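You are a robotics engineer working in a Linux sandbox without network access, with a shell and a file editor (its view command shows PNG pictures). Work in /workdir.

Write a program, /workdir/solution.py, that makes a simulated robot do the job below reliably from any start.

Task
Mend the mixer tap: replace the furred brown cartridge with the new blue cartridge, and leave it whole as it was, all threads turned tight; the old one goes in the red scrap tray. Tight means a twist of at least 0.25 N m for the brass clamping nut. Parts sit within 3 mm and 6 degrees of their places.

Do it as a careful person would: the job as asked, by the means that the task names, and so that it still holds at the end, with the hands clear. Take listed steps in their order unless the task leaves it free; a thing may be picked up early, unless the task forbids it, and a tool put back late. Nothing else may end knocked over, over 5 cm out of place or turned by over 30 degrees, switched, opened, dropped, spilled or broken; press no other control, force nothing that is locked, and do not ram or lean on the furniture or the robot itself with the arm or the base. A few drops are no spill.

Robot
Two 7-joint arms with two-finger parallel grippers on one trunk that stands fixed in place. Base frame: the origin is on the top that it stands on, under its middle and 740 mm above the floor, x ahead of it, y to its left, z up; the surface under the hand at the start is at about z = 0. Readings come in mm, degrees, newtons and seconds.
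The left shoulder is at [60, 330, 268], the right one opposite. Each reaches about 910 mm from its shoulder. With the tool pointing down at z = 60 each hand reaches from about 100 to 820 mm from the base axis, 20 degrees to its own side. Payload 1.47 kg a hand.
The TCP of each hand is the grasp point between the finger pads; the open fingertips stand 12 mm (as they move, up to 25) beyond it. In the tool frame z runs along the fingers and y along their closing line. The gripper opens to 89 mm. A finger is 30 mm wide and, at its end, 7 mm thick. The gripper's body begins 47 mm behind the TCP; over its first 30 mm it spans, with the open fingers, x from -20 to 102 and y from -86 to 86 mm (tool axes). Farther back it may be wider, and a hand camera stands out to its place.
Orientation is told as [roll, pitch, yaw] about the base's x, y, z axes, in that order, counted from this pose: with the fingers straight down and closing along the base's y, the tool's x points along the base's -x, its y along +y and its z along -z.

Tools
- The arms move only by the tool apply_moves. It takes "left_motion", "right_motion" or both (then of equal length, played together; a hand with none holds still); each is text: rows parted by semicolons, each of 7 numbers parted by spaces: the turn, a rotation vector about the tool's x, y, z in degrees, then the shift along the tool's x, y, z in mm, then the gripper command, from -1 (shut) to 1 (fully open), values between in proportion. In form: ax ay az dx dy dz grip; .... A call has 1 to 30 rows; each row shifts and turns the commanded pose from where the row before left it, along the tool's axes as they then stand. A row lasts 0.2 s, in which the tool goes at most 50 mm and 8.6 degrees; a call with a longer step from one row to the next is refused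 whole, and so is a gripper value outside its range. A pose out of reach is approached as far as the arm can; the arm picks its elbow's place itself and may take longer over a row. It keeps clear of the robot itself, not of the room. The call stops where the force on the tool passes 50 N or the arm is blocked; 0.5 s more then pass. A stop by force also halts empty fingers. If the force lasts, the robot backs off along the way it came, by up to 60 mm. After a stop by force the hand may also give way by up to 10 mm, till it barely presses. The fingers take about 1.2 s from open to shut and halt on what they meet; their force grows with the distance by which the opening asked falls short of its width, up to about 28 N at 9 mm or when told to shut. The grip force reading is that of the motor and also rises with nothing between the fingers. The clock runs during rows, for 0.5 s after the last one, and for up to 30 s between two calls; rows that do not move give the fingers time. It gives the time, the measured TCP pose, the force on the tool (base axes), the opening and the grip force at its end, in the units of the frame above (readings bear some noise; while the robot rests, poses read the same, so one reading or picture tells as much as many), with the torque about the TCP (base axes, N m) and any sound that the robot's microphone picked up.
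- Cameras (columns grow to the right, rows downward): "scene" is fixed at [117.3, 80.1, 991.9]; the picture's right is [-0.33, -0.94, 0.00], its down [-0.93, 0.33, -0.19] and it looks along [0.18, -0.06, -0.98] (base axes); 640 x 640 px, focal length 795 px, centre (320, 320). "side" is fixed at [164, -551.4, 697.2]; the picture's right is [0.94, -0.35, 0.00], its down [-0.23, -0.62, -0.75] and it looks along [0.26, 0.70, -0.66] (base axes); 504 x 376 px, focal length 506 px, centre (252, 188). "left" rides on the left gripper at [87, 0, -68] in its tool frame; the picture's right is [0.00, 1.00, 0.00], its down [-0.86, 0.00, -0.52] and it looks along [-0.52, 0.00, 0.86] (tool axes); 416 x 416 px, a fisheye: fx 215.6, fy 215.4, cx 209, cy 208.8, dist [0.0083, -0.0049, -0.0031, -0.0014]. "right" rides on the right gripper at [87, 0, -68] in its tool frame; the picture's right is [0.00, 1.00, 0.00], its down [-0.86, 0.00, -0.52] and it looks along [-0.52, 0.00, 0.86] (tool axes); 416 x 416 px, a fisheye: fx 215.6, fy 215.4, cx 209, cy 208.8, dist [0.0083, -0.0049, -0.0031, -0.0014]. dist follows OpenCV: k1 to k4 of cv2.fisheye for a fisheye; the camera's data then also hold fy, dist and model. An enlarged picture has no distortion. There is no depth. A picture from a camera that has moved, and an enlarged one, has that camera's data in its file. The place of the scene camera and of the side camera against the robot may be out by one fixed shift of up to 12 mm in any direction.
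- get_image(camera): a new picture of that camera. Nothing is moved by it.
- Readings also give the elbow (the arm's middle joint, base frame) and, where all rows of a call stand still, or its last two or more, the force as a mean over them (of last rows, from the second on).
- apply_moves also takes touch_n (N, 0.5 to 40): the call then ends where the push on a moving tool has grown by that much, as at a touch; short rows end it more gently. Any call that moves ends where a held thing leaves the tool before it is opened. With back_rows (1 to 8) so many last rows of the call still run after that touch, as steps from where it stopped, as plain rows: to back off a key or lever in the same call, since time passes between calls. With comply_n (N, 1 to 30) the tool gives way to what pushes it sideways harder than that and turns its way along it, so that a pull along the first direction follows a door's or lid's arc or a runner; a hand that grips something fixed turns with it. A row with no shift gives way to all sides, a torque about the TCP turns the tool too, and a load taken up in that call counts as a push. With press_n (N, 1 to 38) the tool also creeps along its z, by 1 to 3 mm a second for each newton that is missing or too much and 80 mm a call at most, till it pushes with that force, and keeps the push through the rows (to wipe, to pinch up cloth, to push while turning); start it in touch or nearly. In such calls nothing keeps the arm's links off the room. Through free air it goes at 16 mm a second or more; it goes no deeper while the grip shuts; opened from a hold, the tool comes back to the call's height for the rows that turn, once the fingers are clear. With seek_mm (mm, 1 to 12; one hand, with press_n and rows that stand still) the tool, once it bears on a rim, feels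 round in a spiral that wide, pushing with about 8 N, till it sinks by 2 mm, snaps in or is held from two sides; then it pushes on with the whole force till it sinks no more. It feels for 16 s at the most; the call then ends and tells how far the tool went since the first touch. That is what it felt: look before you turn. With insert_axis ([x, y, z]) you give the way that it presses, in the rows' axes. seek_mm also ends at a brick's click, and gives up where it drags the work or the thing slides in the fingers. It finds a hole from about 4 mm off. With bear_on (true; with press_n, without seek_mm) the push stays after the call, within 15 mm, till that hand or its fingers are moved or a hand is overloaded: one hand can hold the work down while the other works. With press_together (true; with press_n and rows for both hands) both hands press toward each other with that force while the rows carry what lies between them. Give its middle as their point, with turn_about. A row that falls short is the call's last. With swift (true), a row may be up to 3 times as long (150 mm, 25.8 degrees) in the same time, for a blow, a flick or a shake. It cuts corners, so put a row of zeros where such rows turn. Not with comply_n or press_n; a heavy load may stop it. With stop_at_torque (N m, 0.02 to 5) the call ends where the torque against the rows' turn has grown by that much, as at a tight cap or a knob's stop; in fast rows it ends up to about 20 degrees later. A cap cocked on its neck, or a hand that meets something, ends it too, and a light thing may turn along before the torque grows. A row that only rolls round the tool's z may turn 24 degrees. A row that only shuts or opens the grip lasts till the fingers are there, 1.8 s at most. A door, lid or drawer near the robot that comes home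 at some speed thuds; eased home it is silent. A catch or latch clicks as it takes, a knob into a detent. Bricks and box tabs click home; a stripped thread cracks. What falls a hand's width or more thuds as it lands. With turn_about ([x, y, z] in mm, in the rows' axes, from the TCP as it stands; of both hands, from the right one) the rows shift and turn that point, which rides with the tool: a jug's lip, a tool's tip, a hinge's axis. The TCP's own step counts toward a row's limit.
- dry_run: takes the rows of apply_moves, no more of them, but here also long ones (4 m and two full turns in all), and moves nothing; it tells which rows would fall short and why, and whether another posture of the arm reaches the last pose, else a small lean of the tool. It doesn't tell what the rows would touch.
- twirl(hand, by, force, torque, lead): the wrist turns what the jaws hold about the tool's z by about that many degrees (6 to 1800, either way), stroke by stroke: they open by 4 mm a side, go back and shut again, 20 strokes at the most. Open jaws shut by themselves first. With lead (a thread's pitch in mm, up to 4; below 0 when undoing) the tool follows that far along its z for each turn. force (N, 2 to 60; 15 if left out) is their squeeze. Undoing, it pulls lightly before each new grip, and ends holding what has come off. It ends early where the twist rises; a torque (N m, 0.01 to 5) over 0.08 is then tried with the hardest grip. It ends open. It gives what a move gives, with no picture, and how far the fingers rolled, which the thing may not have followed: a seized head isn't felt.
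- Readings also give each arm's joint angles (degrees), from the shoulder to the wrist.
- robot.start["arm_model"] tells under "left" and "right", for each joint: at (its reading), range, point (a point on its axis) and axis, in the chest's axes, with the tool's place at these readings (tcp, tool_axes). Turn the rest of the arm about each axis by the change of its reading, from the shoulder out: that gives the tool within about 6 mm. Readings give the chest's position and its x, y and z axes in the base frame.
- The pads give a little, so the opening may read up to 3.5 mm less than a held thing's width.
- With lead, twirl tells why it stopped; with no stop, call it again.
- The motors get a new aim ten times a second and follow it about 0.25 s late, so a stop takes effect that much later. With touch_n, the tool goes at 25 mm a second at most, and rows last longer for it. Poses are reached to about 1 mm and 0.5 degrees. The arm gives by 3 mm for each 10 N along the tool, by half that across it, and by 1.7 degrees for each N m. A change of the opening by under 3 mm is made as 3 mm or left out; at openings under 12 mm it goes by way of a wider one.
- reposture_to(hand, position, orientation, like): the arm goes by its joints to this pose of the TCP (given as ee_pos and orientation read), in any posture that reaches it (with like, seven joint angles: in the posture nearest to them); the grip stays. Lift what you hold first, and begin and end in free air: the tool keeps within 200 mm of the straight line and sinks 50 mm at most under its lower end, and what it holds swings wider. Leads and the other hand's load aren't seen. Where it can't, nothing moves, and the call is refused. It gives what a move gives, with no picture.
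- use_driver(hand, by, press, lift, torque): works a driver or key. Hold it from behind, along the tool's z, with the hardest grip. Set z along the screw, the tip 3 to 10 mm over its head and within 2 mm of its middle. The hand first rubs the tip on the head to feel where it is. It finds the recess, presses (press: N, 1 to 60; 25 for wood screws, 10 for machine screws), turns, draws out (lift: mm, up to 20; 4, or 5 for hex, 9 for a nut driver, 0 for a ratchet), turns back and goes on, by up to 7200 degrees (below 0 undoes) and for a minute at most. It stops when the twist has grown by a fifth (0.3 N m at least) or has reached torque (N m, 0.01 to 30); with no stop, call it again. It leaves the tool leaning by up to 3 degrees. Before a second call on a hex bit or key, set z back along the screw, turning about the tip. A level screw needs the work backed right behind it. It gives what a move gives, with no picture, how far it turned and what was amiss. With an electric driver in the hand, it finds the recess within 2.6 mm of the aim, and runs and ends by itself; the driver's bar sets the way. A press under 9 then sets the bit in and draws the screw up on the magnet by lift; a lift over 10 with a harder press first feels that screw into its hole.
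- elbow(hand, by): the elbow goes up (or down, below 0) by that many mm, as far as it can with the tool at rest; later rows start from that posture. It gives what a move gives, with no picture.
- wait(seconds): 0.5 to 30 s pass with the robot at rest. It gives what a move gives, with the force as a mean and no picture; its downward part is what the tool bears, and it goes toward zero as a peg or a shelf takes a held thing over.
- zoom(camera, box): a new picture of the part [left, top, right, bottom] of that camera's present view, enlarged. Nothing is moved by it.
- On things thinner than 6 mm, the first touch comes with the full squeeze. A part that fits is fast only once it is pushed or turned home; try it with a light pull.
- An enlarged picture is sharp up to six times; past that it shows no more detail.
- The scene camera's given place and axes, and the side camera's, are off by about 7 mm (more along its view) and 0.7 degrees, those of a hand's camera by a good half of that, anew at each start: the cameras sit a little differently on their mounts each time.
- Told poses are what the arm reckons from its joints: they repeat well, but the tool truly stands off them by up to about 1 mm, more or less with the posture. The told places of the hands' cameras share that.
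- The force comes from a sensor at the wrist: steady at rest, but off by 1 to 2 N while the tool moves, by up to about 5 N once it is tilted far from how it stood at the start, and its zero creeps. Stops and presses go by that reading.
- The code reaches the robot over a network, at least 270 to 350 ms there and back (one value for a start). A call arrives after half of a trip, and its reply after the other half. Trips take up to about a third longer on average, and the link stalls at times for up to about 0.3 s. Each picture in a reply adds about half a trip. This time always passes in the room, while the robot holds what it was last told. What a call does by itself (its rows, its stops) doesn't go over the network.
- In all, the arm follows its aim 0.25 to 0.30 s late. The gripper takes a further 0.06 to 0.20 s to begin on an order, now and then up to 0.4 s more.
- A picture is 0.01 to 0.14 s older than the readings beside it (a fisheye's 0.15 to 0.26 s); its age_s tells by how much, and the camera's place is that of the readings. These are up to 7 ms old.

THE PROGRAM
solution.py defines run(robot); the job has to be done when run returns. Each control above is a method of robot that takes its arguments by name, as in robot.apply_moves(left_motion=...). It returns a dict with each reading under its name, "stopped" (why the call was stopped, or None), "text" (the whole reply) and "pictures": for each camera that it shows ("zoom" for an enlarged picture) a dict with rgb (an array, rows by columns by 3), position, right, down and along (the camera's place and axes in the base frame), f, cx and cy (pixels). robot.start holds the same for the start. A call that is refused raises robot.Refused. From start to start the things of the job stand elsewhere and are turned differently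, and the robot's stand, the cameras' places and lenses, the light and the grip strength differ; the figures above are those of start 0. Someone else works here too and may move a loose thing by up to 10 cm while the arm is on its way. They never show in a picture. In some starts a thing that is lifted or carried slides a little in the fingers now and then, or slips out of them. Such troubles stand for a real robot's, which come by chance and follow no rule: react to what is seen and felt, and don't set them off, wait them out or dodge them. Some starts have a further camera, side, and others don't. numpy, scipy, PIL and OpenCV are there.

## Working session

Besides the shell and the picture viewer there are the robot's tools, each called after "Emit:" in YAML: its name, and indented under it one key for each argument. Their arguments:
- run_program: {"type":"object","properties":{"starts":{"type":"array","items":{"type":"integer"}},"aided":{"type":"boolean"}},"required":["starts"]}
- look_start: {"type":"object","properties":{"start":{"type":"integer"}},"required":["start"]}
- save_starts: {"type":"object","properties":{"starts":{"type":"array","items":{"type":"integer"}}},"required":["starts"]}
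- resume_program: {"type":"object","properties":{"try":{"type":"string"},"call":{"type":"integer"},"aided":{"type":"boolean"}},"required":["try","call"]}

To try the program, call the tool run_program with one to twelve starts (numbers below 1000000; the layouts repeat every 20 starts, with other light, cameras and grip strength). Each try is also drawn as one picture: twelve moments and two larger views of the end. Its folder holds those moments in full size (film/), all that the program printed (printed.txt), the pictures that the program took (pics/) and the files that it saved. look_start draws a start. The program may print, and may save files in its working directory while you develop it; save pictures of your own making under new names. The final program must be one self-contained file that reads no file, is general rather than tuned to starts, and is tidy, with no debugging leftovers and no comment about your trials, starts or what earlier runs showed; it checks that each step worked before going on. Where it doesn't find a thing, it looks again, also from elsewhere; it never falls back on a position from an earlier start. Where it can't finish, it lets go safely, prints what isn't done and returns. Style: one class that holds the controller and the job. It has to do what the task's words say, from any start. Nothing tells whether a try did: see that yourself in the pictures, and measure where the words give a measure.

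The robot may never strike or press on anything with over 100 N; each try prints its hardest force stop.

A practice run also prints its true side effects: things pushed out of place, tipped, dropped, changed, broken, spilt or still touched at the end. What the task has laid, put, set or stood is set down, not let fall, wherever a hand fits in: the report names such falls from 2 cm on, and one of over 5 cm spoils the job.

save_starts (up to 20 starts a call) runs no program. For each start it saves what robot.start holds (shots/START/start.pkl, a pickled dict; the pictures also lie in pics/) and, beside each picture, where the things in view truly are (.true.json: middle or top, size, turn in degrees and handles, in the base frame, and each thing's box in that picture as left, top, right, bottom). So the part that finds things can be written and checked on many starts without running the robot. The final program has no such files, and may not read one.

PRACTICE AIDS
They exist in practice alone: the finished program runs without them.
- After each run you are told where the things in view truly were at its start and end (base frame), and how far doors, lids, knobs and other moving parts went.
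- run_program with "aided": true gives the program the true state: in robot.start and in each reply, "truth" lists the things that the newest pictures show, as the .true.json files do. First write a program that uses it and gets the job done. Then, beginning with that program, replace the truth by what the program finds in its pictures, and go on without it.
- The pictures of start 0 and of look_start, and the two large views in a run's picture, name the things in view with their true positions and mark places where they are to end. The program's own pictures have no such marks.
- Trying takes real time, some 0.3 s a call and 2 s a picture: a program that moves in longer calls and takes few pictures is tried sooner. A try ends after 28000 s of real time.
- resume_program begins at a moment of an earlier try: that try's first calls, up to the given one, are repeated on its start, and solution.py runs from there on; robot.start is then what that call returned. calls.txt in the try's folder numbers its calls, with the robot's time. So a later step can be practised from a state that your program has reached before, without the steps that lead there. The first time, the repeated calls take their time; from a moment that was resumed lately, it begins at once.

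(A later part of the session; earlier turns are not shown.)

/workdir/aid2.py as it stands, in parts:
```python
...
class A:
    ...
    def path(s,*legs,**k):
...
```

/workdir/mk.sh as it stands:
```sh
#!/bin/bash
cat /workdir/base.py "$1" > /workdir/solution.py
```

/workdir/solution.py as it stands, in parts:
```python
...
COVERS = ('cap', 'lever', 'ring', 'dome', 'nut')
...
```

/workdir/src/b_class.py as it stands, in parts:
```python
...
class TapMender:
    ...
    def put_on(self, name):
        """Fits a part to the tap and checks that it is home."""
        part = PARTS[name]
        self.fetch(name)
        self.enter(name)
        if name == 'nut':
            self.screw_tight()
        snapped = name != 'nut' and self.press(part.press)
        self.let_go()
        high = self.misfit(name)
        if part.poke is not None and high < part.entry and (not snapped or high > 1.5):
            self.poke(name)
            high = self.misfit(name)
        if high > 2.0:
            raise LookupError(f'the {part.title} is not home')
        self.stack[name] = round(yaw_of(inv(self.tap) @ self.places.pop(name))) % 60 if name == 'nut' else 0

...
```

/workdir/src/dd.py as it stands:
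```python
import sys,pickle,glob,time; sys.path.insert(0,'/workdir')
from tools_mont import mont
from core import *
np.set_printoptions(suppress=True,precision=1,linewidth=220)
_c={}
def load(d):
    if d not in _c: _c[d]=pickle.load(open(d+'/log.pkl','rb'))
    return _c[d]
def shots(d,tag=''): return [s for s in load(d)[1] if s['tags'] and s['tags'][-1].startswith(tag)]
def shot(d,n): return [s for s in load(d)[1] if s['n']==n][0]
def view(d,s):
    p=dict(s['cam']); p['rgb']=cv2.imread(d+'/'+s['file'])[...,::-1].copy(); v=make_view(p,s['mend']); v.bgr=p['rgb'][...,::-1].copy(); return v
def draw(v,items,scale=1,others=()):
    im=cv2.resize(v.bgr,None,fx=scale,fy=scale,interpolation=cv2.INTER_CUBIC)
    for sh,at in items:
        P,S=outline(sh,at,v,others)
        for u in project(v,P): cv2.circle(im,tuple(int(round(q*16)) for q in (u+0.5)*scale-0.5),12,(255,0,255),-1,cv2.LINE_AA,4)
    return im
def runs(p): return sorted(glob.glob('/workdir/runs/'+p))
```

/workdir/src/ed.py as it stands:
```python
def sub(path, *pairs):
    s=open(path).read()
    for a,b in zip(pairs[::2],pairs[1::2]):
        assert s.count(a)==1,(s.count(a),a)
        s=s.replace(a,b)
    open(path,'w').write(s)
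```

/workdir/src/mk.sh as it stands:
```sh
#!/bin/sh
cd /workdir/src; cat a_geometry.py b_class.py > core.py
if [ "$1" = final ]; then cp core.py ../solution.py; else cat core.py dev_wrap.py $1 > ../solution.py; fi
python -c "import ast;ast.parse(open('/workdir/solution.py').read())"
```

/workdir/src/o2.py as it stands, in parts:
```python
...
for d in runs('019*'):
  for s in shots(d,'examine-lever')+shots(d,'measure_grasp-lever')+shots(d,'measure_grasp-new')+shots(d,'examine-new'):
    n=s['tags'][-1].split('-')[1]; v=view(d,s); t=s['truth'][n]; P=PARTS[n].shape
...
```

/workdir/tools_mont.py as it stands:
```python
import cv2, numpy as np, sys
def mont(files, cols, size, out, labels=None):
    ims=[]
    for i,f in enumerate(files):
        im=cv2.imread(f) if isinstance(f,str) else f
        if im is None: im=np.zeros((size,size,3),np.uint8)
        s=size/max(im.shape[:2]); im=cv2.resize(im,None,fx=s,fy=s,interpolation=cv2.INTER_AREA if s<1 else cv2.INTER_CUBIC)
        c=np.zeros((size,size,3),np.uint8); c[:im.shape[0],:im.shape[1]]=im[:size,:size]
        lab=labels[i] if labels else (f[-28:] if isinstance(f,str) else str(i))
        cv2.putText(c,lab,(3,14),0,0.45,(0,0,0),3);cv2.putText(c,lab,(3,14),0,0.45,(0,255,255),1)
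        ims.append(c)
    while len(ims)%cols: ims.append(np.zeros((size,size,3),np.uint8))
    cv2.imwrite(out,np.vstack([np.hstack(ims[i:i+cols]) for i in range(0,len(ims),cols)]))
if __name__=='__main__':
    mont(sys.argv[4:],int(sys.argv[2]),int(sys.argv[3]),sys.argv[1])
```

View /workdir/v/a.png

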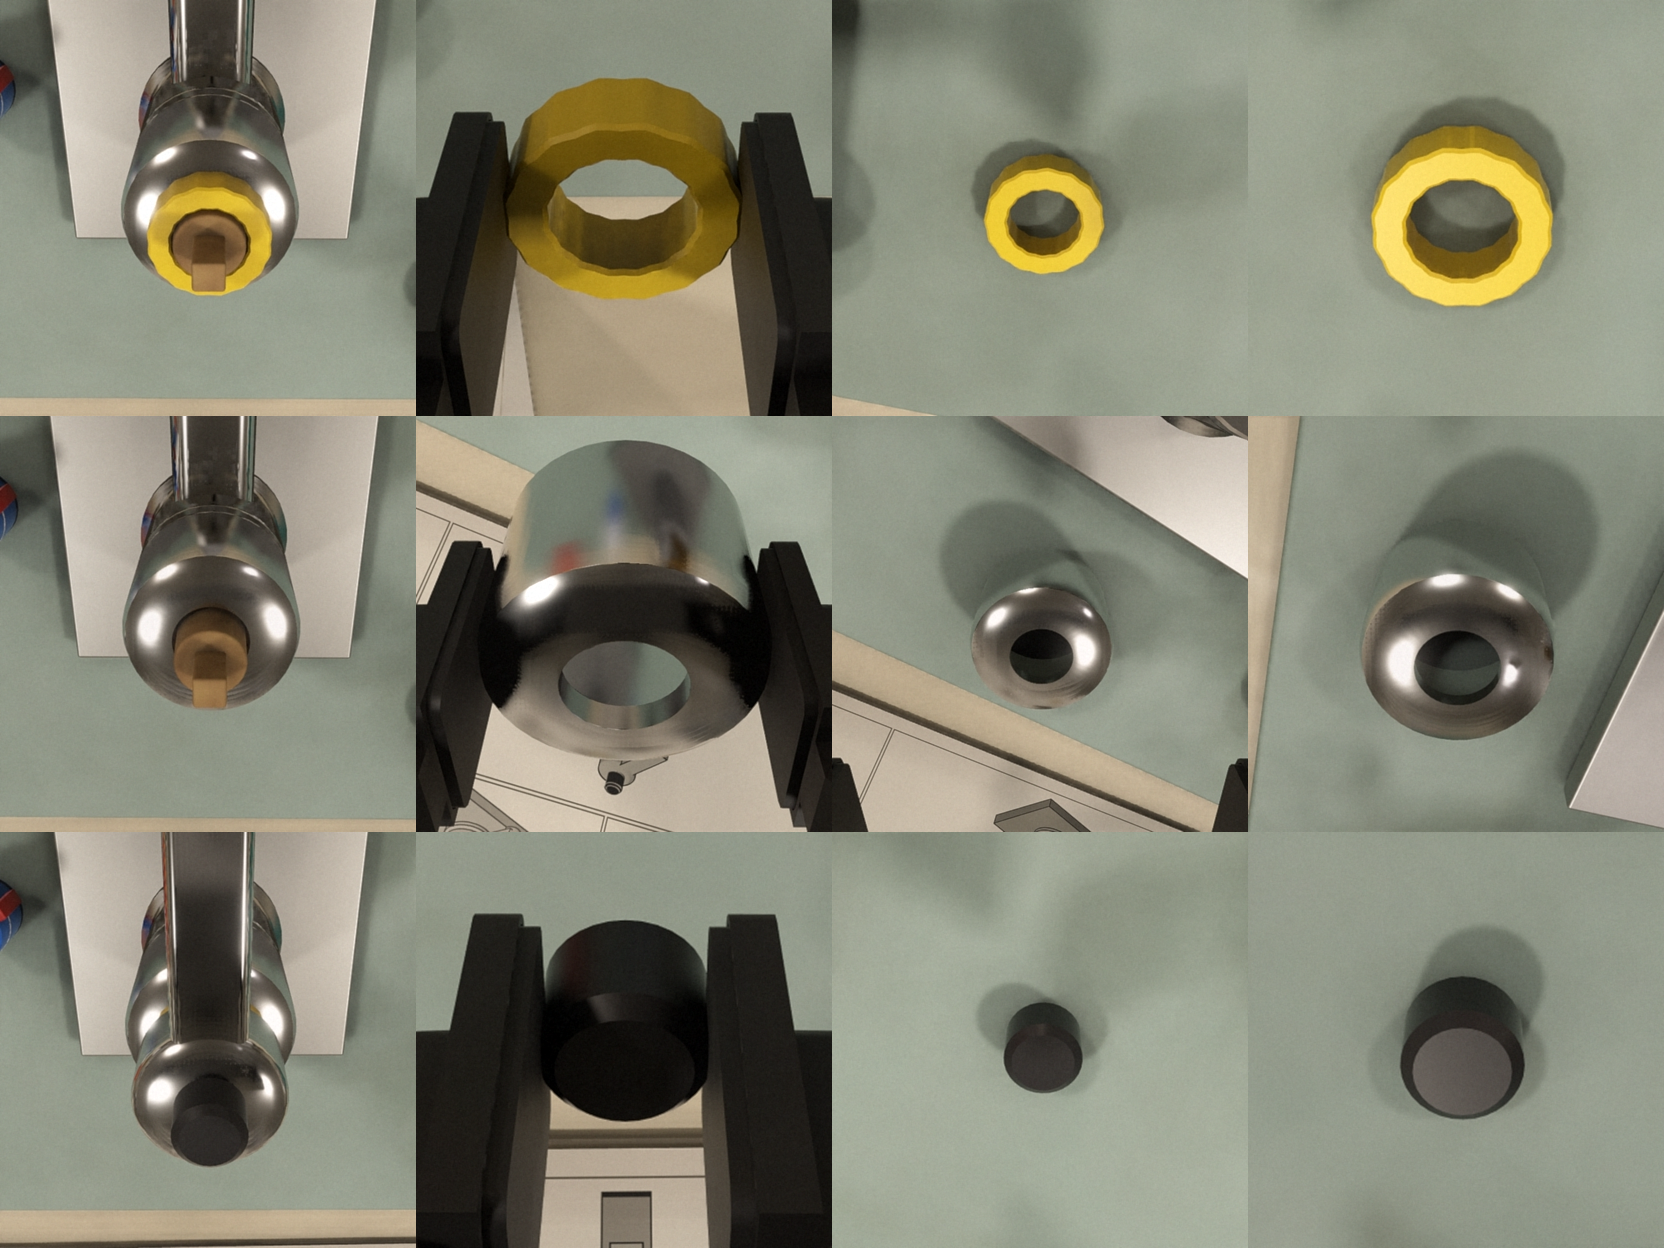

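```bash
cd /workdir/src; python - <<'E'
from ed import sub
sub('b_class.py', """        if high > 2.0:
            raise LookupError(f'the {part.title} is not home')""", """        if high > (2.0 if name in COVERS else part.entry):
            raise LookupError(f'the {part.title} is not home')""")
E
./mk.sh; grep -n "else part.entry" ../solution.py
```

```text
1361:        if high > (2.0 if name in COVERS else part.entry):
```

Emit:
run_program:
  starts: [143,144,145,146,147,148,149,150,151,152,153,159]
  aided: true

```text
start 143: the program ran to its end; ended at 760 s after 429 calls; force stops 0; side effects: none; picture: runs/034_start143/film.png
truly, at the start (base frame, mm): new blue cartridge middle [245.0, -106.0, 49.0], turned 60.0 degrees; yellow limit ring middle [255.0, 85.0, 129.0], turned -90.0 degrees; chrome dome cover middle [255.0, 85.0, 102.0], turned -90.0 degrees; chrome tap lever middle [226.0, 85.0, 152.0], turned -90.0 degrees; black lever cap middle [255.0, 85.0, 169.0], turned -90.0 degrees; red scrap tray top [121.0, -68.0, 11.0], turned 75.0 degrees; tap leaflet middle [549.0, 64.0, 133.0], turned -92.0 degrees; tap body middle [231.0, 85.0, 52.0], turned -90.0 degrees; tap service board middle [290.0, 85.0, 5.0], turned -90.0 degrees; orange towel middle [292.0, -369.0, 23.0], its own corners [[268.0, -413.0, 3.0], [401.0, -485.0, 11.0], [405.0, -419.0, 25.0], [155.0, -358.0, 3.0]], 26% lying open
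truly, at the end (base frame, mm): new blue cartridge middle [253.0, 85.0, 113.0], turned -90.0 degrees; yellow limit ring middle [254.0, 85.0, 129.0], turned -90.0 degrees; chrome dome cover middle [255.0, 85.0, 102.0], turned -88.0 degrees; chrome tap lever middle [227.0, 85.0, 152.0], turned -90.0 degrees; black lever cap middle [255.0, 85.0, 169.0], turned -95.0 degrees; furred brown cartridge middle [111.0, -69.0, 49.0], turned -84.0 degrees; red scrap tray top [120.0, -68.0, 11.0], turned 75.0 degrees; red scrap tray middle [118.0, -68.0, 21.0], turned 75.0 degrees; tap body middle [231.0, 85.0, 52.0], turned -90.0 degrees; tap service board middle [290.0, 85.0, 5.0], turned -90.0 degrees; orange towel middle [292.0, -369.0, 23.0], its own corners [[268.0, -413.0, 3.0], [401.0, -485.0, 11.0], [405.0, -419.0, 25.0], [155.0, -358.0, 3.0]], 26% lying open
The tap is mended and the old cartridge is in the tray.

start 144: the program ran to its end; ended at 835 s after 471 calls; force stops 0; side effects: none; picture: runs/034_start144/film.png
truly, at the start (base frame, mm): new blue cartridge middle [182.0, 6.0, 39.0], turned -13.0 degrees; yellow limit ring middle [305.0, 135.0, 129.0], turned -90.0 degrees; chrome dome cover middle [305.0, 135.0, 102.0], turned -90.0 degrees; chrome tap lever middle [276.0, 135.0, 152.0], turned -90.0 degrees; black lever cap middle [305.0, 135.0, 169.0], turned -90.0 degrees; red scrap tray top [312.0, -99.0, 14.0], turned 180.0 degrees; red scrap tray middle [312.0, -99.0, 25.0], turned 180.0 degrees; tap body middle [281.0, 135.0, 52.0], turned -90.0 degrees; tap service board middle [340.0, 135.0, 5.0], turned -90.0 degrees; tap leaflet middle [609.0, 151.0, 133.0], turned -92.0 degrees; orange towel middle [342.0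, -320.0, 23.0], its own corners [[318.0, -364.0, 3.0], [451.0, -435.0, 11.0], [455.0, -369.0, 25.0], [205.0, -308.0, 3.0]], 26% lying open; teal work t-shirt middle [361.0, 594.0, 46.0], its own corners (two of the hem, then the upper outer ends) [[404.0, 692.0, 2.0], [385.0, 660.0, 1.0], [321.0, 690.0, 31.0], [336.0, 690.0, 4.0]], the middle of its top edge [339.0, 535.0, 79.0], 12% lying open
truly, at the end (base frame, mm): new blue cartridge middle [304.0, 135.0, 113.0], turned -90.0 degrees; yellow limit ring middle [305.0, 135.0, 129.0], turned -90.0 degrees; chrome dome cover middle [305.0, 135.0, 102.0], turned -99.0 degrees; chrome tap lever middle [277.0, 135.0, 152.0], turned -90.0 degrees; black lever cap middle [305.0, 135.0, 169.0], turned -98.0 degrees; furred brown cartridge middle [312.0, -100.0, 53.0], turned -75.0 degrees; red scrap tray top [312.0, -99.0, 14.0], turned 180.0 degrees; red scrap tray middle [312.0, -99.0, 25.0], turned 180.0 degrees; tap body middle [282.0, 135.0, 52.0], turned -90.0 degrees; orange towel middle [342.0, -320.0, 23.0], its own corners [[318.0, -364.0, 3.0], [451.0, -435.0, 11.0], [455.0, -369.0, 25.0], [205.0, -308.0, 3.0]], 26% lying open; tap service board middle [340.0, 135.0, 5.0], turned -90.0 degrees; tap leaflet middle [609.0, 151.0, 133.0], turned -92.0 degrees
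Trying again: the lever cap slipped out of the fingers.
Trying again: the fingers missed the clamping nut.
The tap is mended and the old cartridge is in the tray.

start 145: the program ran to its end; ended at 761 s after 424 calls; force stops 0; side effects: none; picture: runs/034_start145/film.png
truly, at the start (base frame, mm): new blue cartridge middle [328.0, 78.0, 49.0], turned 58.0 degrees; yellow limit ring middle [305.0, 185.0, 129.0], turned -90.0 degrees; chrome dome cover middle [305.0, 185.0, 102.0], turned -90.0 degrees; chrome tap lever middle [276.0, 185.0, 152.0], turned -90.0 degrees; black lever cap middle [305.0, 185.0, 169.0], turned -90.0 degrees; red scrap tray top [191.0, -11.0, 13.0], turned 166.0 degrees; teal work t-shirt middle [361.0, 644.0, 46.0], its own corners (two of the hem, then the upper outer ends) [[404.0, 742.0, 2.0], [385.0, 710.0, 1.0], [321.0, 740.0, 31.0], [336.0, 740.0, 4.0]], the middle of its top edge [339.0, 585.0, 79.0], 12% lying open; tap leaflet middle [612.0, 169.0, 133.0], turned -90.0 degrees; tap body middle [281.0, 185.0, 52.0], turned -90.0 degrees; tap service board middle [340.0, 185.0, 5.0], turned -90.0 degrees; red scrap tray middle [190.0, -11.0, 24.0], turned 166.0 degrees; orange towel middle [342.0, -270.0, 23.0], its own corners [[318.0, -314.0, 3.0], [451.0, -385.0, 11.0], [455.0, -319.0, 25.0], [205.0, -258.0, 3.0]], 26% lying open
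truly, at the end (base frame, mm): new blue cartridge middle [302.0, 183.0, 113.0], turned -92.0 degrees; yellow limit ring middle [303.0, 183.0, 129.0], turned -92.0 degrees; chrome dome cover middle [304.0, 184.0, 102.0], turned -92.0 degrees; chrome tap lever middle [275.0, 184.0, 152.0], turned -92.0 degrees; black lever cap middle [304.0, 184.0, 169.0], turned -91.0 degrees; furred brown cartridge middle [183.0, -11.0, 51.0], turned -81.0 degrees; red scrap tray top [190.0, -11.0, 13.0], turned 166.0 degrees; red scrap tray middle [189.0, -11.0, 24.0], turned 166.0 degrees; tap body middle [280.0, 184.0, 52.0], turned -92.0 degrees; tap service board middle [340.0, 185.0, 5.0], turned -90.0 degrees; orange towel middle [342.0, -270.0, 23.0], its own corners [[318.0, -314.0, 3.0], [451.0, -385.0, 11.0], [455.0, -319.0, 25.0], [205.0, -258.0, 3.0]], 26% lying open
The tap is mended and the old cartridge is in the tray.

start 146: the program ran to its end; ended at 803 s after 449 calls; force stops 0; side effects: none; picture: runs/034_start146/film.png
truly, at the start (base frame, mm): new blue cartridge middle [204.0, 34.0, 49.0], turned -83.0 degrees; yellow limit ring middle [305.0, 135.0, 129.0], turned -90.0 degrees; chrome dome cover middle [305.0, 135.0, 102.0], turned -90.0 degrees; chrome tap lever middle [276.0, 135.0, 152.0], turned -90.0 degrees; black lever cap middle [305.0, 135.0, 169.0], turned -90.0 degrees; red scrap tray top [330.0, -127.0, 14.0], turned -90.0 degrees; tap body middle [281.0, 135.0, 52.0], turned -90.0 degrees; tap leaflet middle [607.0, 130.0, 133.0], turned -93.0 degrees; tap service board middle [340.0, 135.0, 5.0], turned -90.0 degrees; red scrap tray middle [330.0, -127.0, 25.0], turned -90.0 degrees; teal work t-shirt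 middle [361.0, 594.0, 46.0], its own corners (two of the hem, then the upper outer ends) [[404.0, 692.0, 2.0], [385.0, 660.0, 1.0], [321.0, 690.0, 31.0], [336.0, 690.0, 4.0]], the middle of its top edge [339.0, 535.0, 79.0], 12% lying open; orange towel middle [342.0, -320.0, 23.0], its own corners [[318.0, -364.0, 3.0], [451.0, -435.0, 11.0], [455.0, -369.0, 25.0], [205.0, -308.0, 3.0]], 26% lying open
truly, at the end (base frame, mm): new blue cartridge middle [302.0, 134.0, 113.0], turned -93.0 degrees; yellow limit ring middle [304.0, 134.0, 129.0], turned -92.0 degrees; chrome dome cover middle [305.0, 135.0, 102.0], turned -92.0 degrees; chrome tap lever middle [276.0, 136.0, 152.0], turned -92.0 degrees; black lever cap middle [305.0, 135.0, 169.0], turned -92.0 degrees; furred brown cartridge middle [329.0, -128.0, 53.0], turned -74.0 degrees; red scrap tray top [330.0, -127.0, 14.0], turned -90.0 degrees; red scrap tray middle [330.0, -127.0, 25.0], turned -90.0 degrees; orange towel middle [342.0, -320.0, 23.0], its own corners [[318.0, -364.0, 3.0], [451.0, -435.0, 11.0], [455.0, -369.0, 25.0], [205.0, -308.0, 3.0]], 26% lying open; tap body middle [281.0, 135.0, 52.0], turned -92.0 degrees; tap service board middle [340.0, 135.0, 5.0], turned -90.0 degrees; tap leaflet middle [607.0, 130.0, 133.0], turned -93.0 degrees
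The tap is mended and the old cartridge is in the tray.

start 147: the program ran to its end; ended at 769 s after 423 calls; force stops 0; side effects: none; picture: runs/034_start147/film.png
truly, at the start (base frame, mm): new blue cartridge middle [278.0, -66.0, 49.0], turned -102.0 degrees; yellow limit ring middle [255.0, 85.0, 129.0], turned -90.0 degrees; chrome dome cover middle [255.0, 85.0, 102.0], turned -90.0 degrees; chrome tap lever middle [226.0, 85.0, 152.0], turned -90.0 degrees; black lever cap middle [255.0, 85.0, 169.0], turned -90.0 degrees; red scrap tray top [174.0, -88.0, 14.0], turned -33.0 degrees; tap leaflet middle [562.0, 137.0, 133.0], turned -91.0 degrees; tap body middle [231.0, 85.0, 52.0], turned -90.0 degrees; red scrap tray middle [174.0, -88.0, 25.0], turned -33.0 degrees; tap service board middle [290.0, 85.0, 5.0], turned -90.0 degrees; orange towel middle [292.0, -369.0, 23.0], its own corners [[268.0, -413.0, 3.0], [401.0, -485.0, 11.0], [405.0, -419.0, 25.0], [155.0, -358.0, 3.0]], 26% lying open
truly, at the end (base frame, mm): new blue cartridge middle [253.0, 84.0, 113.0], turned -91.0 degrees; yellow limit ring middle [254.0, 84.0, 129.0], turned -90.0 degrees; chrome dome cover middle [255.0, 85.0, 102.0], turned -95.0 degrees; chrome tap lever middle [226.0, 85.0, 152.0], turned -90.0 degrees; black lever cap middle [255.0, 85.0, 169.0], turned -75.0 degrees; furred brown cartridge middle [173.0, -87.0, 53.0], turned -70.0 degrees; red scrap tray top [174.0, -88.0, 14.0], turned -33.0 degrees; red scrap tray middle [174.0, -88.0, 25.0], turned -33.0 degrees; tap body middle [231.0, 85.0, 52.0], turned -91.0 degrees; tap service board middle [290.0, 85.0, 5.0], turned -90.0 degrees; orange towel middle [292.0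, -369.0, 23.0], its own corners [[268.0, -413.0, 3.0], [401.0, -485.0, 11.0], [405.0, -419.0, 25.0], [155.0, -358.0, 3.0]], 26% lying open
The tap is mended and the old cartridge is in the tray.

start 148: the program ran to its end; ended at 1020 s after 552 calls; force stops 0; side effects: none; picture: runs/034_start148/film.png
truly, at the start (base frame, mm): new blue cartridge middle [313.0, 71.0, 49.0], turned 96.0 degrees; yellow limit ring middle [305.0, 185.0, 129.0], turned -90.0 degrees; chrome dome cover middle [305.0, 185.0, 102.0], turned -90.0 degrees; chrome tap lever middle [276.0, 185.0, 152.0], turned -90.0 degrees; black lever cap middle [305.0, 185.0, 169.0], turned -90.0 degrees; red scrap tray top [330.0, -77.0, 14.0], turned -90.0 degrees; tap body middle [281.0, 185.0, 52.0], turned -90.0 degrees; tap service board middle [340.0, 185.0, 5.0], turned -90.0 degrees; red scrap tray middle [330.0, -77.0, 25.0], turned -90.0 degrees; tap leaflet middle [605.0, 175.0, 133.0], turned -90.0 degrees
truly, at the end (base frame, mm): new blue cartridge middle [302.0, 185.0, 113.0], turned -93.0 degrees; yellow limit ring middle [304.0, 185.0, 129.0], turned -90.0 degrees; chrome dome cover middle [304.0, 185.0, 102.0], turned -92.0 degrees; chrome tap lever middle [276.0, 185.0, 152.0], turned -91.0 degrees; black lever cap middle [304.0, 185.0, 169.0], turned -81.0 degrees; furred brown cartridge middle [330.0, -77.0, 53.0], turned -76.0 degrees; red scrap tray top [330.0, -77.0, 14.0], turned -90.0 degrees; red scrap tray middle [330.0, -77.0, 25.0], turned -90.0 degrees; orange towel middle [342.0, -269.0, 23.0], its own corners [[318.0, -313.0, 3.0], [451.0, -385.0, 11.0], [455.0, -319.0, 25.0], [205.0, -258.0, 3.0]], 26% lying open; tap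 body middle [281.0, 186.0, 52.0], turned -91.0 degrees; tap service board middle [340.0, 185.0, 5.0], turned -90.0 degrees; tap leaflet middle [605.0, 175.0, 133.0], turned -90.0 degrees
Trying again: the lever slipped out of the fingers.
Trying again: the fingers missed the lever.
Trying again: the fingers missed the lever.
Trying again: the fingers missed the lever cap.
The tap is mended and the old cartridge is in the tray.

start 149: the program ran to its end; ended at 735 s after 417 calls; force stops 0; side effects: none; picture: runs/034_start149/film.png
truly, at the start (base frame, mm): new blue cartridge middle [202.0, -35.0, 49.0], turned 48.0 degrees; yellow limit ring middle [305.0, 135.0, 129.0], turned -90.0 degrees; chrome dome cover middle [305.0, 135.0, 102.0], turned -90.0 degrees; chrome tap lever middle [276.0, 135.0, 152.0], turned -90.0 degrees; black lever cap middle [305.0, 135.0, 169.0], turned -90.0 degrees; red scrap tray top [330.0, -127.0, 14.0], turned -90.0 degrees; red scrap tray middle [330.0, -127.0, 25.0], turned -90.0 degrees; tap leaflet middle [597.0, 104.0, 133.0], turned -91.0 degrees; tap body middle [281.0, 135.0, 52.0], turned -90.0 degrees; tap service board middle [340.0, 135.0, 5.0], turned -90.0 degrees; orange towel middle [342.0, -319.0, 23.0], its own corners [[318.0, -363.0, 3.0], [451.0, -435.0, 11.0], [455.0, -369.0, 25.0], [205.0, -308.0, 3.0]], 26% lying open
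truly, at the end (base frame, mm): new blue cartridge middle [303.0, 134.0, 113.0], turned -91.0 degrees; yellow limit ring middle [304.0, 134.0, 129.0], turned -90.0 degrees; chrome dome cover middle [304.0, 135.0, 102.0], turned -90.0 degrees; chrome tap lever middle [276.0, 135.0, 152.0], turned -91.0 degrees; black lever cap middle [304.0, 135.0, 169.0], turned -94.0 degrees; furred brown cartridge middle [329.0, -128.0, 53.0], turned -76.0 degrees; red scrap tray top [330.0, -127.0, 14.0], turned -90.0 degrees; red scrap tray middle [330.0, -127.0, 25.0], turned -90.0 degrees; orange towel middle [342.0, -319.0, 23.0], its own corners [[318.0, -363.0, 3.0], [451.0, -435.0, 11.0], [455.0, -369.0, 25.0], [205.0, -308.0, 3.0]], 26% lying open; tap body middle [281.0, 135.0, 52.0], turned -91.0 degrees; tap service board middle [340.0, 135.0, 5.0], turned -90.0 degrees; tap leaflet middle [597.0, 104.0, 133.0], turned -91.0 degrees
The tap is mended and the old cartridge is in the tray.

start 150: the program ran to its end; ended at 780 s after 423 calls; force stops 0; side effects: none; picture: runs/034_start150/film.png
truly, at the start (base frame, mm): new blue cartridge middle [292.0, 13.0, 49.0], turned 122.0 degrees; yellow limit ring middle [305.0, 135.0, 129.0], turned -90.0 degrees; chrome dome cover middle [305.0, 135.0, 102.0], turned -90.0 degrees; chrome tap lever middle [276.0, 135.0, 152.0], turned -90.0 degrees; black lever cap middle [305.0, 135.0, 169.0], turned -90.0 degrees; red scrap tray top [330.0, -127.0, 14.0], turned -90.0 degrees; tap body middle [281.0, 135.0, 52.0], turned -90.0 degrees; red scrap tray middle [330.0, -127.0, 25.0], turned -90.0 degrees; tap service board middle [340.0, 135.0, 5.0], turned -90.0 degrees; tap leaflet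 middle [603.0, 107.0, 133.0], turned -90.0 degrees; orange towel middle [342.0, -320.0, 23.0], its own corners [[318.0, -364.0, 3.0], [451.0, -435.0, 11.0], [455.0, -369.0, 25.0], [205.0, -308.0, 3.0]], 26% lying open
truly, at the end (base frame, mm): new blue cartridge middle [304.0, 135.0, 113.0], turned -91.0 degrees; yellow limit ring middle [305.0, 135.0, 129.0], turned -88.0 degrees; chrome dome cover middle [305.0, 135.0, 102.0], turned -90.0 degrees; chrome tap lever middle [277.0, 135.0, 152.0], turned -89.0 degrees; black lever cap middle [305.0, 135.0, 169.0], turned -87.0 degrees; furred brown cartridge middle [329.0, -127.0, 53.0], turned -74.0 degrees; red scrap tray top [330.0, -127.0, 14.0], turned -90.0 degrees; red scrap tray middle [330.0, -127.0, 25.0], turned -90.0 degrees; orange towel middle [342.0, -320.0, 23.0], its own corners [[318.0, -364.0, 3.0], [451.0, -435.0, 11.0], [455.0, -369.0, 25.0], [205.0, -308.0, 3.0]], 26% lying open; tap body middle [282.0, 135.0, 52.0], turned -90.0 degrees; tap service board middle [340.0, 135.0, 5.0], turned -90.0 degrees; tap leaflet middle [603.0, 107.0, 133.0], turned -90.0 degrees
The tap is mended and the old cartridge is in the tray.

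start 151: the program ran to its end; ended at 745 s after 414 calls; force stops 0; side effects: none; picture: runs/034_start151/film.png
truly, at the start (base frame, mm): new blue cartridge middle [258.0, 25.0, 49.0], turned -117.0 degrees; yellow limit ring middle [305.0, 135.0, 129.0], turned -90.0 degrees; chrome dome cover middle [305.0, 135.0, 102.0], turned -90.0 degrees; chrome tap lever middle [276.0, 135.0, 152.0], turned -90.0 degrees; black lever cap middle [305.0, 135.0, 169.0], turned -90.0 degrees; red scrap tray top [330.0, -127.0, 14.0], turned -90.0 degrees; tap body middle [281.0, 135.0, 52.0], turned -90.0 degrees; tap leaflet middle [599.0, 165.0, 133.0], turned -90.0 degrees; tap service board middle [340.0, 135.0, 5.0], turned -90.0 degrees; red scrap tray middle [330.0, -127.0, 25.0], turned -90.0 degrees; teal work t-shirt middle [361.0, 594.0, 46.0], its own corners (two of the hem, then the upper outer ends) [[404.0, 692.0, 2.0], [385.0, 660.0, 1.0], [321.0, 691.0, 31.0], [335.0, 690.0, 4.0]], the middle of its top edge [339.0, 535.0, 79.0], 12% lying open
truly, at the end (base frame, mm): new blue cartridge middle [304.0, 135.0, 113.0], turned -90.0 degrees; yellow limit ring middle [304.0, 135.0, 129.0], turned -81.0 degrees; chrome dome cover middle [305.0, 135.0, 102.0], turned -87.0 degrees; chrome tap lever middle [277.0, 136.0, 152.0], turned -91.0 degrees; black lever cap middle [305.0, 135.0, 169.0], turned -84.0 degrees; furred brown cartridge middle [330.0, -128.0, 53.0], turned -75.0 degrees; red scrap tray top [330.0, -127.0, 14.0], turned -90.0 degrees; red scrap tray middle [330.0, -127.0, 25.0], turned -90.0 degrees; orange towel middle [342.0, -319.0, 23.0], its own corners [[318.0, -363.0, 3.0], [451.0, -435.0, 11.0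], [455.0, -369.0, 25.0], [205.0, -308.0, 3.0]], 26% lying open; tap body middle [282.0, 135.0, 52.0], turned -90.0 degrees; tap service board middle [340.0, 135.0, 5.0], turned -90.0 degrees; tap leaflet middle [599.0, 165.0, 133.0], turned -90.0 degrees
The tap is mended and the old cartridge is in the tray.

start 152: the program ran to its end; ended at 751 s after 423 calls; force stops 0; side effects: none; picture: runs/034_start152/film.png
truly, at the start (base frame, mm): new blue cartridge middle [210.0, -12.0, 49.0], turned 117.0 degrees; yellow limit ring middle [305.0, 135.0, 129.0], turned -90.0 degrees; chrome dome cover middle [305.0, 135.0, 102.0], turned -90.0 degrees; chrome tap lever middle [276.0, 135.0, 152.0], turned -90.0 degrees; black lever cap middle [305.0, 135.0, 169.0], turned -90.0 degrees; red scrap tray top [330.0, -127.0, 14.0], turned -90.0 degrees; tap leaflet middle [607.0, 120.0, 133.0], turned -92.0 degrees; red scrap tray middle [330.0, -127.0, 25.0], turned -90.0 degrees; tap body middle [281.0, 135.0, 52.0], turned -90.0 degrees; tap service board middle [340.0, 135.0, 5.0], turned -90.0 degrees; orange towel middle [342.0, -319.0, 23.0], its own corners [[318.0, -363.0, 3.0], [451.0, -435.0, 11.0], [455.0, -369.0, 25.0], [205.0, -308.0, 3.0]], 26% lying open
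truly, at the end (base frame, mm): new blue cartridge middle [303.0, 135.0, 113.0], turned -90.0 degrees; yellow limit ring middle [304.0, 135.0, 129.0], turned -90.0 degrees; chrome dome cover middle [305.0, 135.0, 102.0], turned -91.0 degrees; chrome tap lever middle [277.0, 135.0, 152.0], turned -90.0 degrees; black lever cap middle [305.0, 135.0, 169.0], turned -95.0 degrees; furred brown cartridge middle [329.0, -128.0, 53.0], turned -75.0 degrees; red scrap tray top [330.0, -127.0, 14.0], turned -90.0 degrees; red scrap tray middle [330.0, -127.0, 25.0], turned -90.0 degrees; orange towel middle [342.0, -319.0, 23.0], its own corners [[318.0, -363.0, 3.0], [451.0, -435.0, 11.0], [455.0, -369.0, 25.0], [205.0, -308.0, 3.0]], 26% lying open; tap body middle [282.0, 135.0, 52.0], turned -90.0 degrees; tap service board middle [340.0, 135.0, 5.0], turned -90.0 degrees; tap leaflet middle [607.0, 120.0, 133.0], turned -92.0 degrees
The tap is mended and the old cartridge is in the tray.

start 153: the program ran to its end; ended at 778 s after 434 calls; force stops 0; side effects: none; picture: runs/034_start153/film.png
truly, at the start (base frame, mm): new blue cartridge middle [307.0, 35.0, 49.0], turned 30.0 degrees; yellow limit ring middle [305.0, 135.0, 129.0], turned -90.0 degrees; chrome dome cover middle [305.0, 135.0, 102.0], turned -90.0 degrees; chrome tap lever middle [276.0, 135.0, 152.0], turned -90.0 degrees; black lever cap middle [305.0, 135.0, 169.0], turned -90.0 degrees; red scrap tray top [300.0, -120.0, 14.0], turned -34.0 degrees; tap leaflet middle [598.0, 172.0, 133.0], turned -90.0 degrees; tap body middle [281.0, 135.0, 52.0], turned -90.0 degrees; red scrap tray middle [300.0, -120.0, 25.0], turned -34.0 degrees; tap service board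 middle [340.0, 135.0, 5.0], turned -90.0 degrees; teal work t-shirt middle [361.0, 594.0, 46.0], its own corners (two of the hem, then the upper outer ends) [[404.0, 692.0, 2.0], [385.0, 660.0, 1.0], [321.0, 690.0, 31.0], [336.0, 690.0, 4.0]], the middle of its top edge [339.0, 535.0, 79.0], 12% lying open
truly, at the end (base frame, mm): new blue cartridge middle [304.0, 136.0, 113.0], turned -92.0 degrees; yellow limit ring middle [306.0, 135.0, 129.0], turned -90.0 degrees; chrome dome cover middle [306.0, 135.0, 102.0], turned -97.0 degrees; chrome tap lever middle [277.0, 135.0, 152.0], turned -90.0 degrees; black lever cap middle [306.0, 135.0, 169.0], turned -88.0 degrees; furred brown cartridge middle [300.0, -120.0, 53.0], turned -75.0 degrees; red scrap tray top [300.0, -120.0, 14.0], turned -34.0 degrees; red scrap tray middle [300.0, -120.0, 25.0], turned -34.0 degrees; orange towel middle [342.0, -320.0, 23.0], its own corners [[318.0, -364.0, 3.0], [451.0, -435.0, 11.0], [455.0, -369.0, 25.0], [205.0, -308.0, 3.0]], 26% lying open; tap body middle [282.0, 135.0, 52.0], turned -90.0 degrees; tap service board middle [340.0, 135.0, 5.0], turned -90.0 degrees
The tap is mended and the old cartridge is in the tray.

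start 159: the program ran to its end; ended at 859 s after 474 calls; force stops 0; side effects: none; picture: runs/034_start159/film.png
truly, at the start (base frame, mm): new blue cartridge middle [132.0, 31.0, 16.0], turned 90.0 degrees; yellow limit ring middle [305.0, 135.0, 129.0], turned -90.0 degrees; chrome dome cover middle [305.0, 135.0, 102.0], turned -90.0 degrees; chrome tap lever middle [276.0, 135.0, 152.0], turned -90.0 degrees; black lever cap middle [305.0, 135.0, 169.0], turned -90.0 degrees; red scrap tray top [326.0, -91.0, 14.0], turned -105.0 degrees; tap body middle [281.0, 135.0, 52.0], turned -90.0 degrees; tap leaflet middle [608.0, 218.0, 133.0], turned -93.0 degrees; tap service board middle [340.0, 135.0, 5.0], turned -90.0 degrees; red scrap tray middle [326.0, -91.0, 25.0], turned -105.0 degrees; teal work t-shirt middle [361.0, 594.0, 46.0], its own corners (two of the hem, then the upper outer ends) [[404.0, 692.0, 2.0], [385.0, 660.0, 1.0], [321.0, 690.0, 31.0], [336.0, 690.0, 4.0]], the middle of its top edge [339.0, 535.0, 79.0], 12% lying open
truly, at the end (base frame, mm): new blue cartridge middle [303.0, 134.0, 113.0], turned -89.0 degrees; yellow limit ring middle [305.0, 134.0, 129.0], turned -91.0 degrees; chrome dome cover middle [305.0, 135.0, 102.0], turned -88.0 degrees; chrome tap lever middle [277.0, 135.0, 152.0], turned -89.0 degrees; black lever cap middle [305.0, 135.0, 169.0], turned -87.0 degrees; furred brown cartridge middle [325.0, -92.0, 53.0], turned -76.0 degrees; red scrap tray top [326.0, -91.0, 14.0], turned -105.0 degrees; red scrap tray middle [326.0, -91.0, 25.0], turned -105.0 degrees; tap body middle [282.0, 135.0, 52.0], turned -90.0 degrees; orange towel middle [342.0, -320.0, 23.0], its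 own corners [[318.0, -364.0, 3.0], [451.0, -435.0, 11.0], [455.0, -369.0, 25.0], [205.0, -308.0, 3.0]], 26% lying open; tap service board middle [340.0, 135.0, 5.0], turned -90.0 degrees
The tap is mended and the old cartridge is in the tray.
```

```bash
cd /workdir/runs; awk '/take_off lever/{f=1} /take_off ring/{f=0} f' 034_start148/log.txt | cut -c1-220; echo; grep -B9 -A6 'missed the lever cap' 034_start148/log.txt | cut -c1-220; echo;  grep -B8 -A6 'missed' 034_start144/log.txt | cut -c1-220
```

```text
  69    take_off lever t 125.0
  72        measure_tap  w 0.73 [304.3 185.7  -0.2] yaw -179.6 | true [281.0, 185.0, 52.0] -90.0 (0.2s)
  72      find_on_tap lever w 0.61 rel [ -0.    0.  136.7] at [276.7 185.5 152.5] tilt 1 | ERR [0.7 0.5 0.5] yaw 0 truetilt 0 age 0 (0.6s)
  73      choose_grip lever plain True width 41.5 stance [304.9 185.7 164.9  -0.1   1.1   0.4] (0.0s)
  75    . {'touch_n': 5} [304.8, 185.3, 164.8] [-0.2, 1.0, 0.4] F [0.0, 0.0, 0.4] Tz 0.01 gap 58.0  
  77    . {} [305.0, 185.0, 186.9] [-0.1, 1.0, 0.3] F [0.0, 0.0, -0.8] Tz 0.0 gap 41.6  ['heard: pop']
  77      set_down lever t 140.5
  78        landing lever [427.9  64.2  38.4   0.   -0.    0.4] (0.0s)
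  80      . {} [393.9, 98.3, 200.2] [0.2, 0.4, 0.4] F [0.3, 0.0, 0.3] Tz 0.0 gap 2.4 the held thing left the tool; the comman 
  82      !! set_down lever LookupError('the lever slipped out of the fingers')
  82    !! take_off lever LookupError('the lever slipped out of the fingers')
  82    get_ready  t 147.9
  84    take_off lever t 151.6
  94      examine lever spot [365.9  98.1] w 0.29 at [350.4 147.8  33.6] tilt 88 | ERR [-29.6  -8.2   0.6] yaw 0 truetilt 88 age 0 (4.5s)
  94      search lever t 169.2
 106        examine lever spot [400. 156.] w 0.42 at [383.1 156.9  25.7] tilt 92 | ERR [ 3.1  0.9 -7.3] yaw 0 truetilt 88 age 0 (2.8s)
 113        examine lever spot [354. 150.] w 0.46 at [379.9 155.9  26.4] tilt 93 | ERR [-0.1 -0.1 -6.6] yaw 0 truetilt 88 age 0 (5.8s)
 114      choose_grip lever plain False width 41.5 stance [413.3 158.2  47.   17.7  37.6 115.4] lean (2.848538899382654, array([  0., -25.])) (0.2s)
 118    . {'touch_n': 5} [414.2, 181.2, 72.2] [17.6, 37.4, 115.3] F [-0.2, 1.5, 0.0] Tz 0.03 gap 57.5  
 119    . {'touch_n': 5} [414.6, 170.1, 60.7] [17.8, 37.4, 115.3] F [0.4, 1.6, 1.1] Tz 0.04 gap 57.5 the force on the tool changed by as much 
 121    !! take_off lever LookupError('the fingers missed the lever')
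 121    get_ready  t 218.9
 123    take_off lever t 224.7
 131      examine lever spot [379.9 155.9] w 0.52 at [380.7 155.5  33.5] tilt 92 | ERR [0.7 1.5 0.5] yaw 0 truetilt 88 age 0 (3.2s)
 132      choose_grip lever plain False width 7 stance [367.9 157.1  57.6  -2.3   2.2  18.2] lean (3.603518626933485, array([60., -5.])) (0.2s)
 136    . {'touch_n': 5} [368.9, 159.0, 92.7] [-2.2, 2.2, 18.4] F [0.0, 0.2, 0.3] Tz 0.01 gap 22.8  
 137    . {'touch_n': 5} [368.3, 157.6, 70.9] [-2.1, 2.3, 18.4] F [-0.3, 0.2, 1.5] Tz 0.02 gap 22.8 the force on the tool changed by as much 
 139    !! take_off lever LookupError('the fingers missed the lever')
 139    get_ready  t 250.7
 141    take_off lever t 254.9
 149      examine lever spot [380.7 155.5] w 0.47 at [381.1 156.5  33.5] tilt 89 | ERR [1.1 2.5 0.5] yaw 0 truetilt 88 age 0 (3.4s)
 150      choose_grip lever plain False width 7 stance [368.7 156.5  56.7  -1.4  -4.  198.7] lean (3.6754065551380712, array([-60.,  -0.])) (0.2s)
 152    . {'touch_n': 5} [371.0, 156.4, 91.8] [-1.3, -4.0, -161.3] F [-0.2, 0.1, 0.4] Tz 0.02 gap 22.8  
 153    . {'touch_n': 5} [368.5, 156.7, 57.0] [-1.3, -4.1, -161.3] F [-0.3, 0.1, 0.4] Tz 0.01 gap 22.8  
 155      set_down lever t 281.5
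 156        landing lever [392.9  43.6  49.  -60.   -0.  198.7] (0.0s)
 161        measure_grasp lever True w 0.51 rel [-40.   18.5 -24.3] tilt 90.1 yaw -0 at [400.3  61.4 131.6] tilt 30 | ERR [ 2.3 -2.6  2.6] yaw 0 truetilt 30 age 0 (0.4s)
 162        landing lever [393.1  45.5  48.4 -60.    0.  198.8] (0.0s)
 164      . {'touch_n': 5} [393.0, 45.9, 68.5] [-60.2, 0.2, -161.1] F [-0.8, -2.2, 1.3] Tz -0.19 gap 6.9  
 165      . {'touch_n': 3} [393.1, 46.1, 48.7] [-60.3, 0.3, -161.1] F [-0.9, -2.4, 2.2] Tz -0.2 gap 6.9 the force on the tool changed by as much 
 167      get_ready  t 302.4
 168      . {} [402.1, 18.2, 301.4] [-60.1, 0.1, -161.3] F [-0.9, -2.3, 2.2] Tz -0.19 gap 23.2  ['left hand out of reach, approached as far as the arm can: row 7 (row 7: the arm is stretched; short by 40.0 mm and 0.0 deg
 175      examine lever spot [400.   64.7] w 0.59 at [398.7  59.5  25.5] tilt 0 | ERR [ 0.7  1.5 -0.5] yaw -0 truetilt 0 age 0 (3.0s)
 176      choose_grip lever plain True width 41.5 stance [425.5  67.5  38.4   0.    0.   16.7] (0.0s)
 178    . {'touch_n': 5} [424.7, 67.4, 73.4] [0.0, -0.1, 16.6] F [-0.2, 0.4, 0.5] Tz 0.01 gap 58.0  
 179    . {'touch_n': 5} [424.9, 66.8, 37.9] [0.0, -0.1, 16.6] F [-0.1, 0.1, 0.4] Tz 0.01 gap 58.0  
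 181      set_down lever t 333.7
 182        landing lever [426.8  72.   38.4   0.   -0.   16.7] (0.0s)
 185        measure_grasp lever True w 0.73 rel [  2.3   0.3 -28.9] tilt 0.2 yaw -178 at [402.7  64.9 118.8] tilt 0 | ERR [ 2.7  0.9 -1.2] yaw 1 truetilt 0 age 0 (0.5s)
 186        landing lever [424.5  71.9  38.9   0.    0.   16.6] (0.0s)
 188      . {'touch_n': 5} [424.2, 71.9, 59.0] [0.0, -0.1, 16.6] F [-0.3, 0.3, -0.8] Tz 0.01 gap 41.6  
 189      . {'touch_n': 3} [424.3, 71.4, 38.1] [0.0, -0.1, 16.6] F [-0.5, 0.7, 0.9] Tz 0.01 gap 41.6 the force on the tool changed by as much 

 492    . {'press_n': 28} [304.7, 185.3, 159.6] [0.1, -1.1, 1.0] F [-5.6, 9.9, 23.5] Tz 0.02 gap 41.6  ['heard: snap']
 497          measure_tap  w 0.71 [303.9 185.8  -0.2] yaw 179.3 | true [281.0, 186.0, 52.0] -91.0 (0.3s)
 497        find_on_tap lever w 0.58 rel [ -0.3  -0.  136.8] at [276.4 185.9 152.4] tilt 1 | ERR [0.4 0.9 0.4] yaw 1 truetilt 0 age 0 (0.8s)
 497      misfit lever -0.2 true [137.0, 168.0] (0.8s)
 497    put_on cap t 919.2
 504      examine cap spot [380.1 315.1] w 0.75 at [379.  315.9  17. ] tilt 0 | ERR [0.  0.9 0. ] yaw 0 truetilt 0 age 0 (1.4s)
 505      choose_grip cap plain True width 19 stance [379.  315.9  38.2   0.    0.   -2.1] (0.0s)
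 508    . {'touch_n': 5} [379.0, 315.9, 72.2] [0.0, 0.1, -2.2] F [0.2, 0.4, 0.6] Tz -0.02 gap 34.9  
 509    . {'touch_n': 5} [378.3, 316.4, 37.8] [0.0, 0.1, -2.2] F [0.1, 0.4, 0.6] Tz -0.02 gap 34.9  
 512    !! put_on cap LookupError('the fingers missed the lever cap')
 512    get_ready  t 946.9
 514    put_on cap t 951.2
 521      examine cap spot [379.  315.9] w 0.77 at [427.3 327.7  17. ] tilt 0 | ERR [-0.7 -0.3  0. ] yaw 0 truetilt 0 age 0 (1.8s)
 522      choose_grip cap plain True width 19 stance [427.3 327.7  38.2   0.    0.   -0.9] (0.0s)
 524    . {'touch_n': 5} [426.5, 327.8, 73.5] [-0.1, 0.1, -0.9] F [0.2, 0.4, 0.7] Tz -0.02 gap 34.9  
 525    . {'touch_n': 5} [426.9, 327.5, 38.1] [-0.1, 0.1, -0.9] F [0.1, 0.4, 0.6] Tz -0.01 gap 34.9  

 250          measure_tap  w 0.74 [303.7 135.5   0.1] yaw -179.8 | true [281.0, 135.0, 52.0] -90.0 (0.2s)
 250        find_on_tap new w 0.81 rel [ 0.4  0.1 75.7] at [301.5 135.4 114.8] tilt 0 | ERR [-1.5  0.4  1.8] yaw 0 truetilt 0 age 0 (0.5s)
 250      misfit new 1.7 true [74.0, 153.0] (0.5s)
 250    put_on nut t 428.4
 257      examine nut spot [421.9 213.7] w 0.67 at [421.5 213.3  24.6] tilt 0 | ERR [-0.5  0.3 -0.4] yaw 0 truetilt 0 age 0 (2.4s)
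 258      choose_grip nut plain True width 42.5 stance [421.5 213.3  40.3   0.    0.   35.3] (0.0s)
 260    . {'touch_n': 5} [421.4, 213.0, 75.3] [0.1, 0.0, 35.4] F [0.1, 0.4, 0.6] Tz 0.01 gap 58.0  
 261    . {'touch_n': 5} [421.1, 212.9, 40.2] [0.1, 0.0, 35.3] F [0.5, 0.4, 0.6] Tz 0.01 gap 58.0  
 264    !! put_on nut LookupError('the fingers missed the clamping nut')
 264    get_ready  t 452.2
 266    put_on nut t 456.7
 269      examine nut spot [421.5 213.3] w 0.00 NONE true [441.0, 148.0, 25.0] 0 (1.1s)
 269      search nut t 459.6
 277        examine nut spot [434. 148.] w 0.66 at [440.6 148.3  24.6] tilt 0 | ERR [-0.4  0.3 -0.4] yaw 0 truetilt 0 age 0 (2.4s)
 278      choose_grip nut plain True width 42.5 stance [440.6 148.3  40.3   0.    0.   45.3] (0.0s)
```

```bash
cd /workdir/src; cat > /tmp/v4.py <<'E'
import sys; sys.path.insert(0,'/workdir/src')
from dd import *
d='/workdir/runs/034_start148'
sh=load(d)[1]
ims=[]
for i,s in enumerate(sh):
    if 84<s['n']<150 and s['tags'][-1]=='examine-lever':
        v=view(d,s)
        nxt=[q for q in sh[i+1:] if q['n']>s['n'] and q['tags'][-1].startswith('examine')][0]
        im=v.bgr.copy(); cv2.putText(im,str(s['n']),(5,20),0,0.7,(0,0,255),2); ims.append(im); print(s['n'],s['seen'],s['truth']['lever'])
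while len(ims)%4: ims.append(ims[0]*0)
cv2.imwrite('/workdir/v/a.png',np.vstack([np.hstack(ims[i:i+4]) for i in range(0,len(ims),4)]))
E
python /tmp/v4.py | cut -c1-250
```

```text
88 [448.1 119.8 167.3  -0.1  -0.1  15.1] {'name': 'chrome tap lever', 'centre': [380.0, 156.0, 33.0], 'size': [42.0, 99.0, 31.0], 'yaw': -6.0, 'tilt': 88, 'foot_top_z': [8.0, 58.0], 'n': 88}
89 [448.1 119.8 167.3  -0.1  -0.1  15.1] {'name': 'chrome tap lever', 'centre': [380.0, 156.0, 33.0], 'size': [42.0, 99.0, 31.0], 'yaw': -6.0, 'tilt': 88, 'foot_top_z': [8.0, 58.0], 'n': 89}
94 [230.4 129.6 122.3  -0.4   0.  180.1] {'name': 'chrome tap lever', 'centre': [380.0, 156.0, 33.0], 'size': [42.0, 99.0, 31.0], 'yaw': -6.0, 'tilt': 88, 'foot_top_z': [8.0, 58.0], 'n': 94}
101 [482.1 178.  125.2   0.    0.1  15.2] {'name': 'chrome tap lever', 'centre': [380.0, 156.0, 33.0], 'size': [42.0, 99.0, 31.0], 'yaw': -6.0, 'tilt': 88, 'foot_top_z': [8.0, 58.0], 'n': 101}
106 [382.6 241.6 124.9   0.3   0.   89.9] {'name': 'chrome tap lever', 'centre': [380.0, 156.0, 33.0], 'size': [42.0, 99.0, 31.0], 'yaw': -6.0, 'tilt': 88, 'foot_top_z': [8.0, 58.0], 'n': 106}
109 [436.1 171.6 137.2   0.2   0.1  15. ] {'name': 'chrome tap lever', 'centre': [380.0, 156.0, 33.0], 'size': [42.0, 99.0, 31.0], 'yaw': -6.0, 'tilt': 88, 'foot_top_z': [8.0, 58.0], 'n': 109}
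110 [436.1 171.6 137.2   0.2   0.1  15. ] {'name': 'chrome tap lever', 'centre': [380.0, 156.0, 33.0], 'size': [42.0, 99.0, 31.0], 'yaw': -6.0, 'tilt': 88, 'foot_top_z': [8.0, 58.0], 'n': 110}
113 [380.9 241.  125.2   0.    0.1  90.1] {'name': 'chrome tap lever', 'centre': [380.0, 156.0, 33.0], 'size': [42.0, 99.0, 31.0], 'yaw': -6.0, 'tilt': 88, 'foot_top_z': [8.0, 58.0], 'n': 113}
126 [379.1 156.3 125.4   0.1   0.   15.1] {'name': 'chrome tap lever', 'centre': [380.0, 154.0, 33.0], 'size': [42.0, 99.0, 31.0], 'yaw': -4.0, 'tilt': 88, 'foot_top_z': [8.0, 58.0], 'n': 126}
131 [382.3 157.1 125.9   0.2   0.  105. ] {'name': 'chrome tap lever', 'centre': [380.0, 154.0, 33.0], 'size': [42.0, 99.0, 31.0], 'yaw': -4.0, 'tilt': 88, 'foot_top_z': [8.0, 58.0], 'n': 131}
144 [379.8 156.3 125.2   0.1   0.1  15. ] {'name': 'chrome tap lever', 'centre': [380.0, 154.0, 33.0], 'size': [42.0, 99.0, 31.0], 'yaw': -4.0, 'tilt': 88, 'foot_top_z': [8.0, 58.0], 'n': 144}
149 [382.6 156.9 125.5   0.   -0.2 104.9] {'name': 'chrome tap lever', 'centre': [380.0, 154.0, 33.0], 'size': [42.0, 99.0, 31.0], 'yaw': -4.0, 'tilt': 88, 'foot_top_z': [8.0, 58.0], 'n': 149}
```

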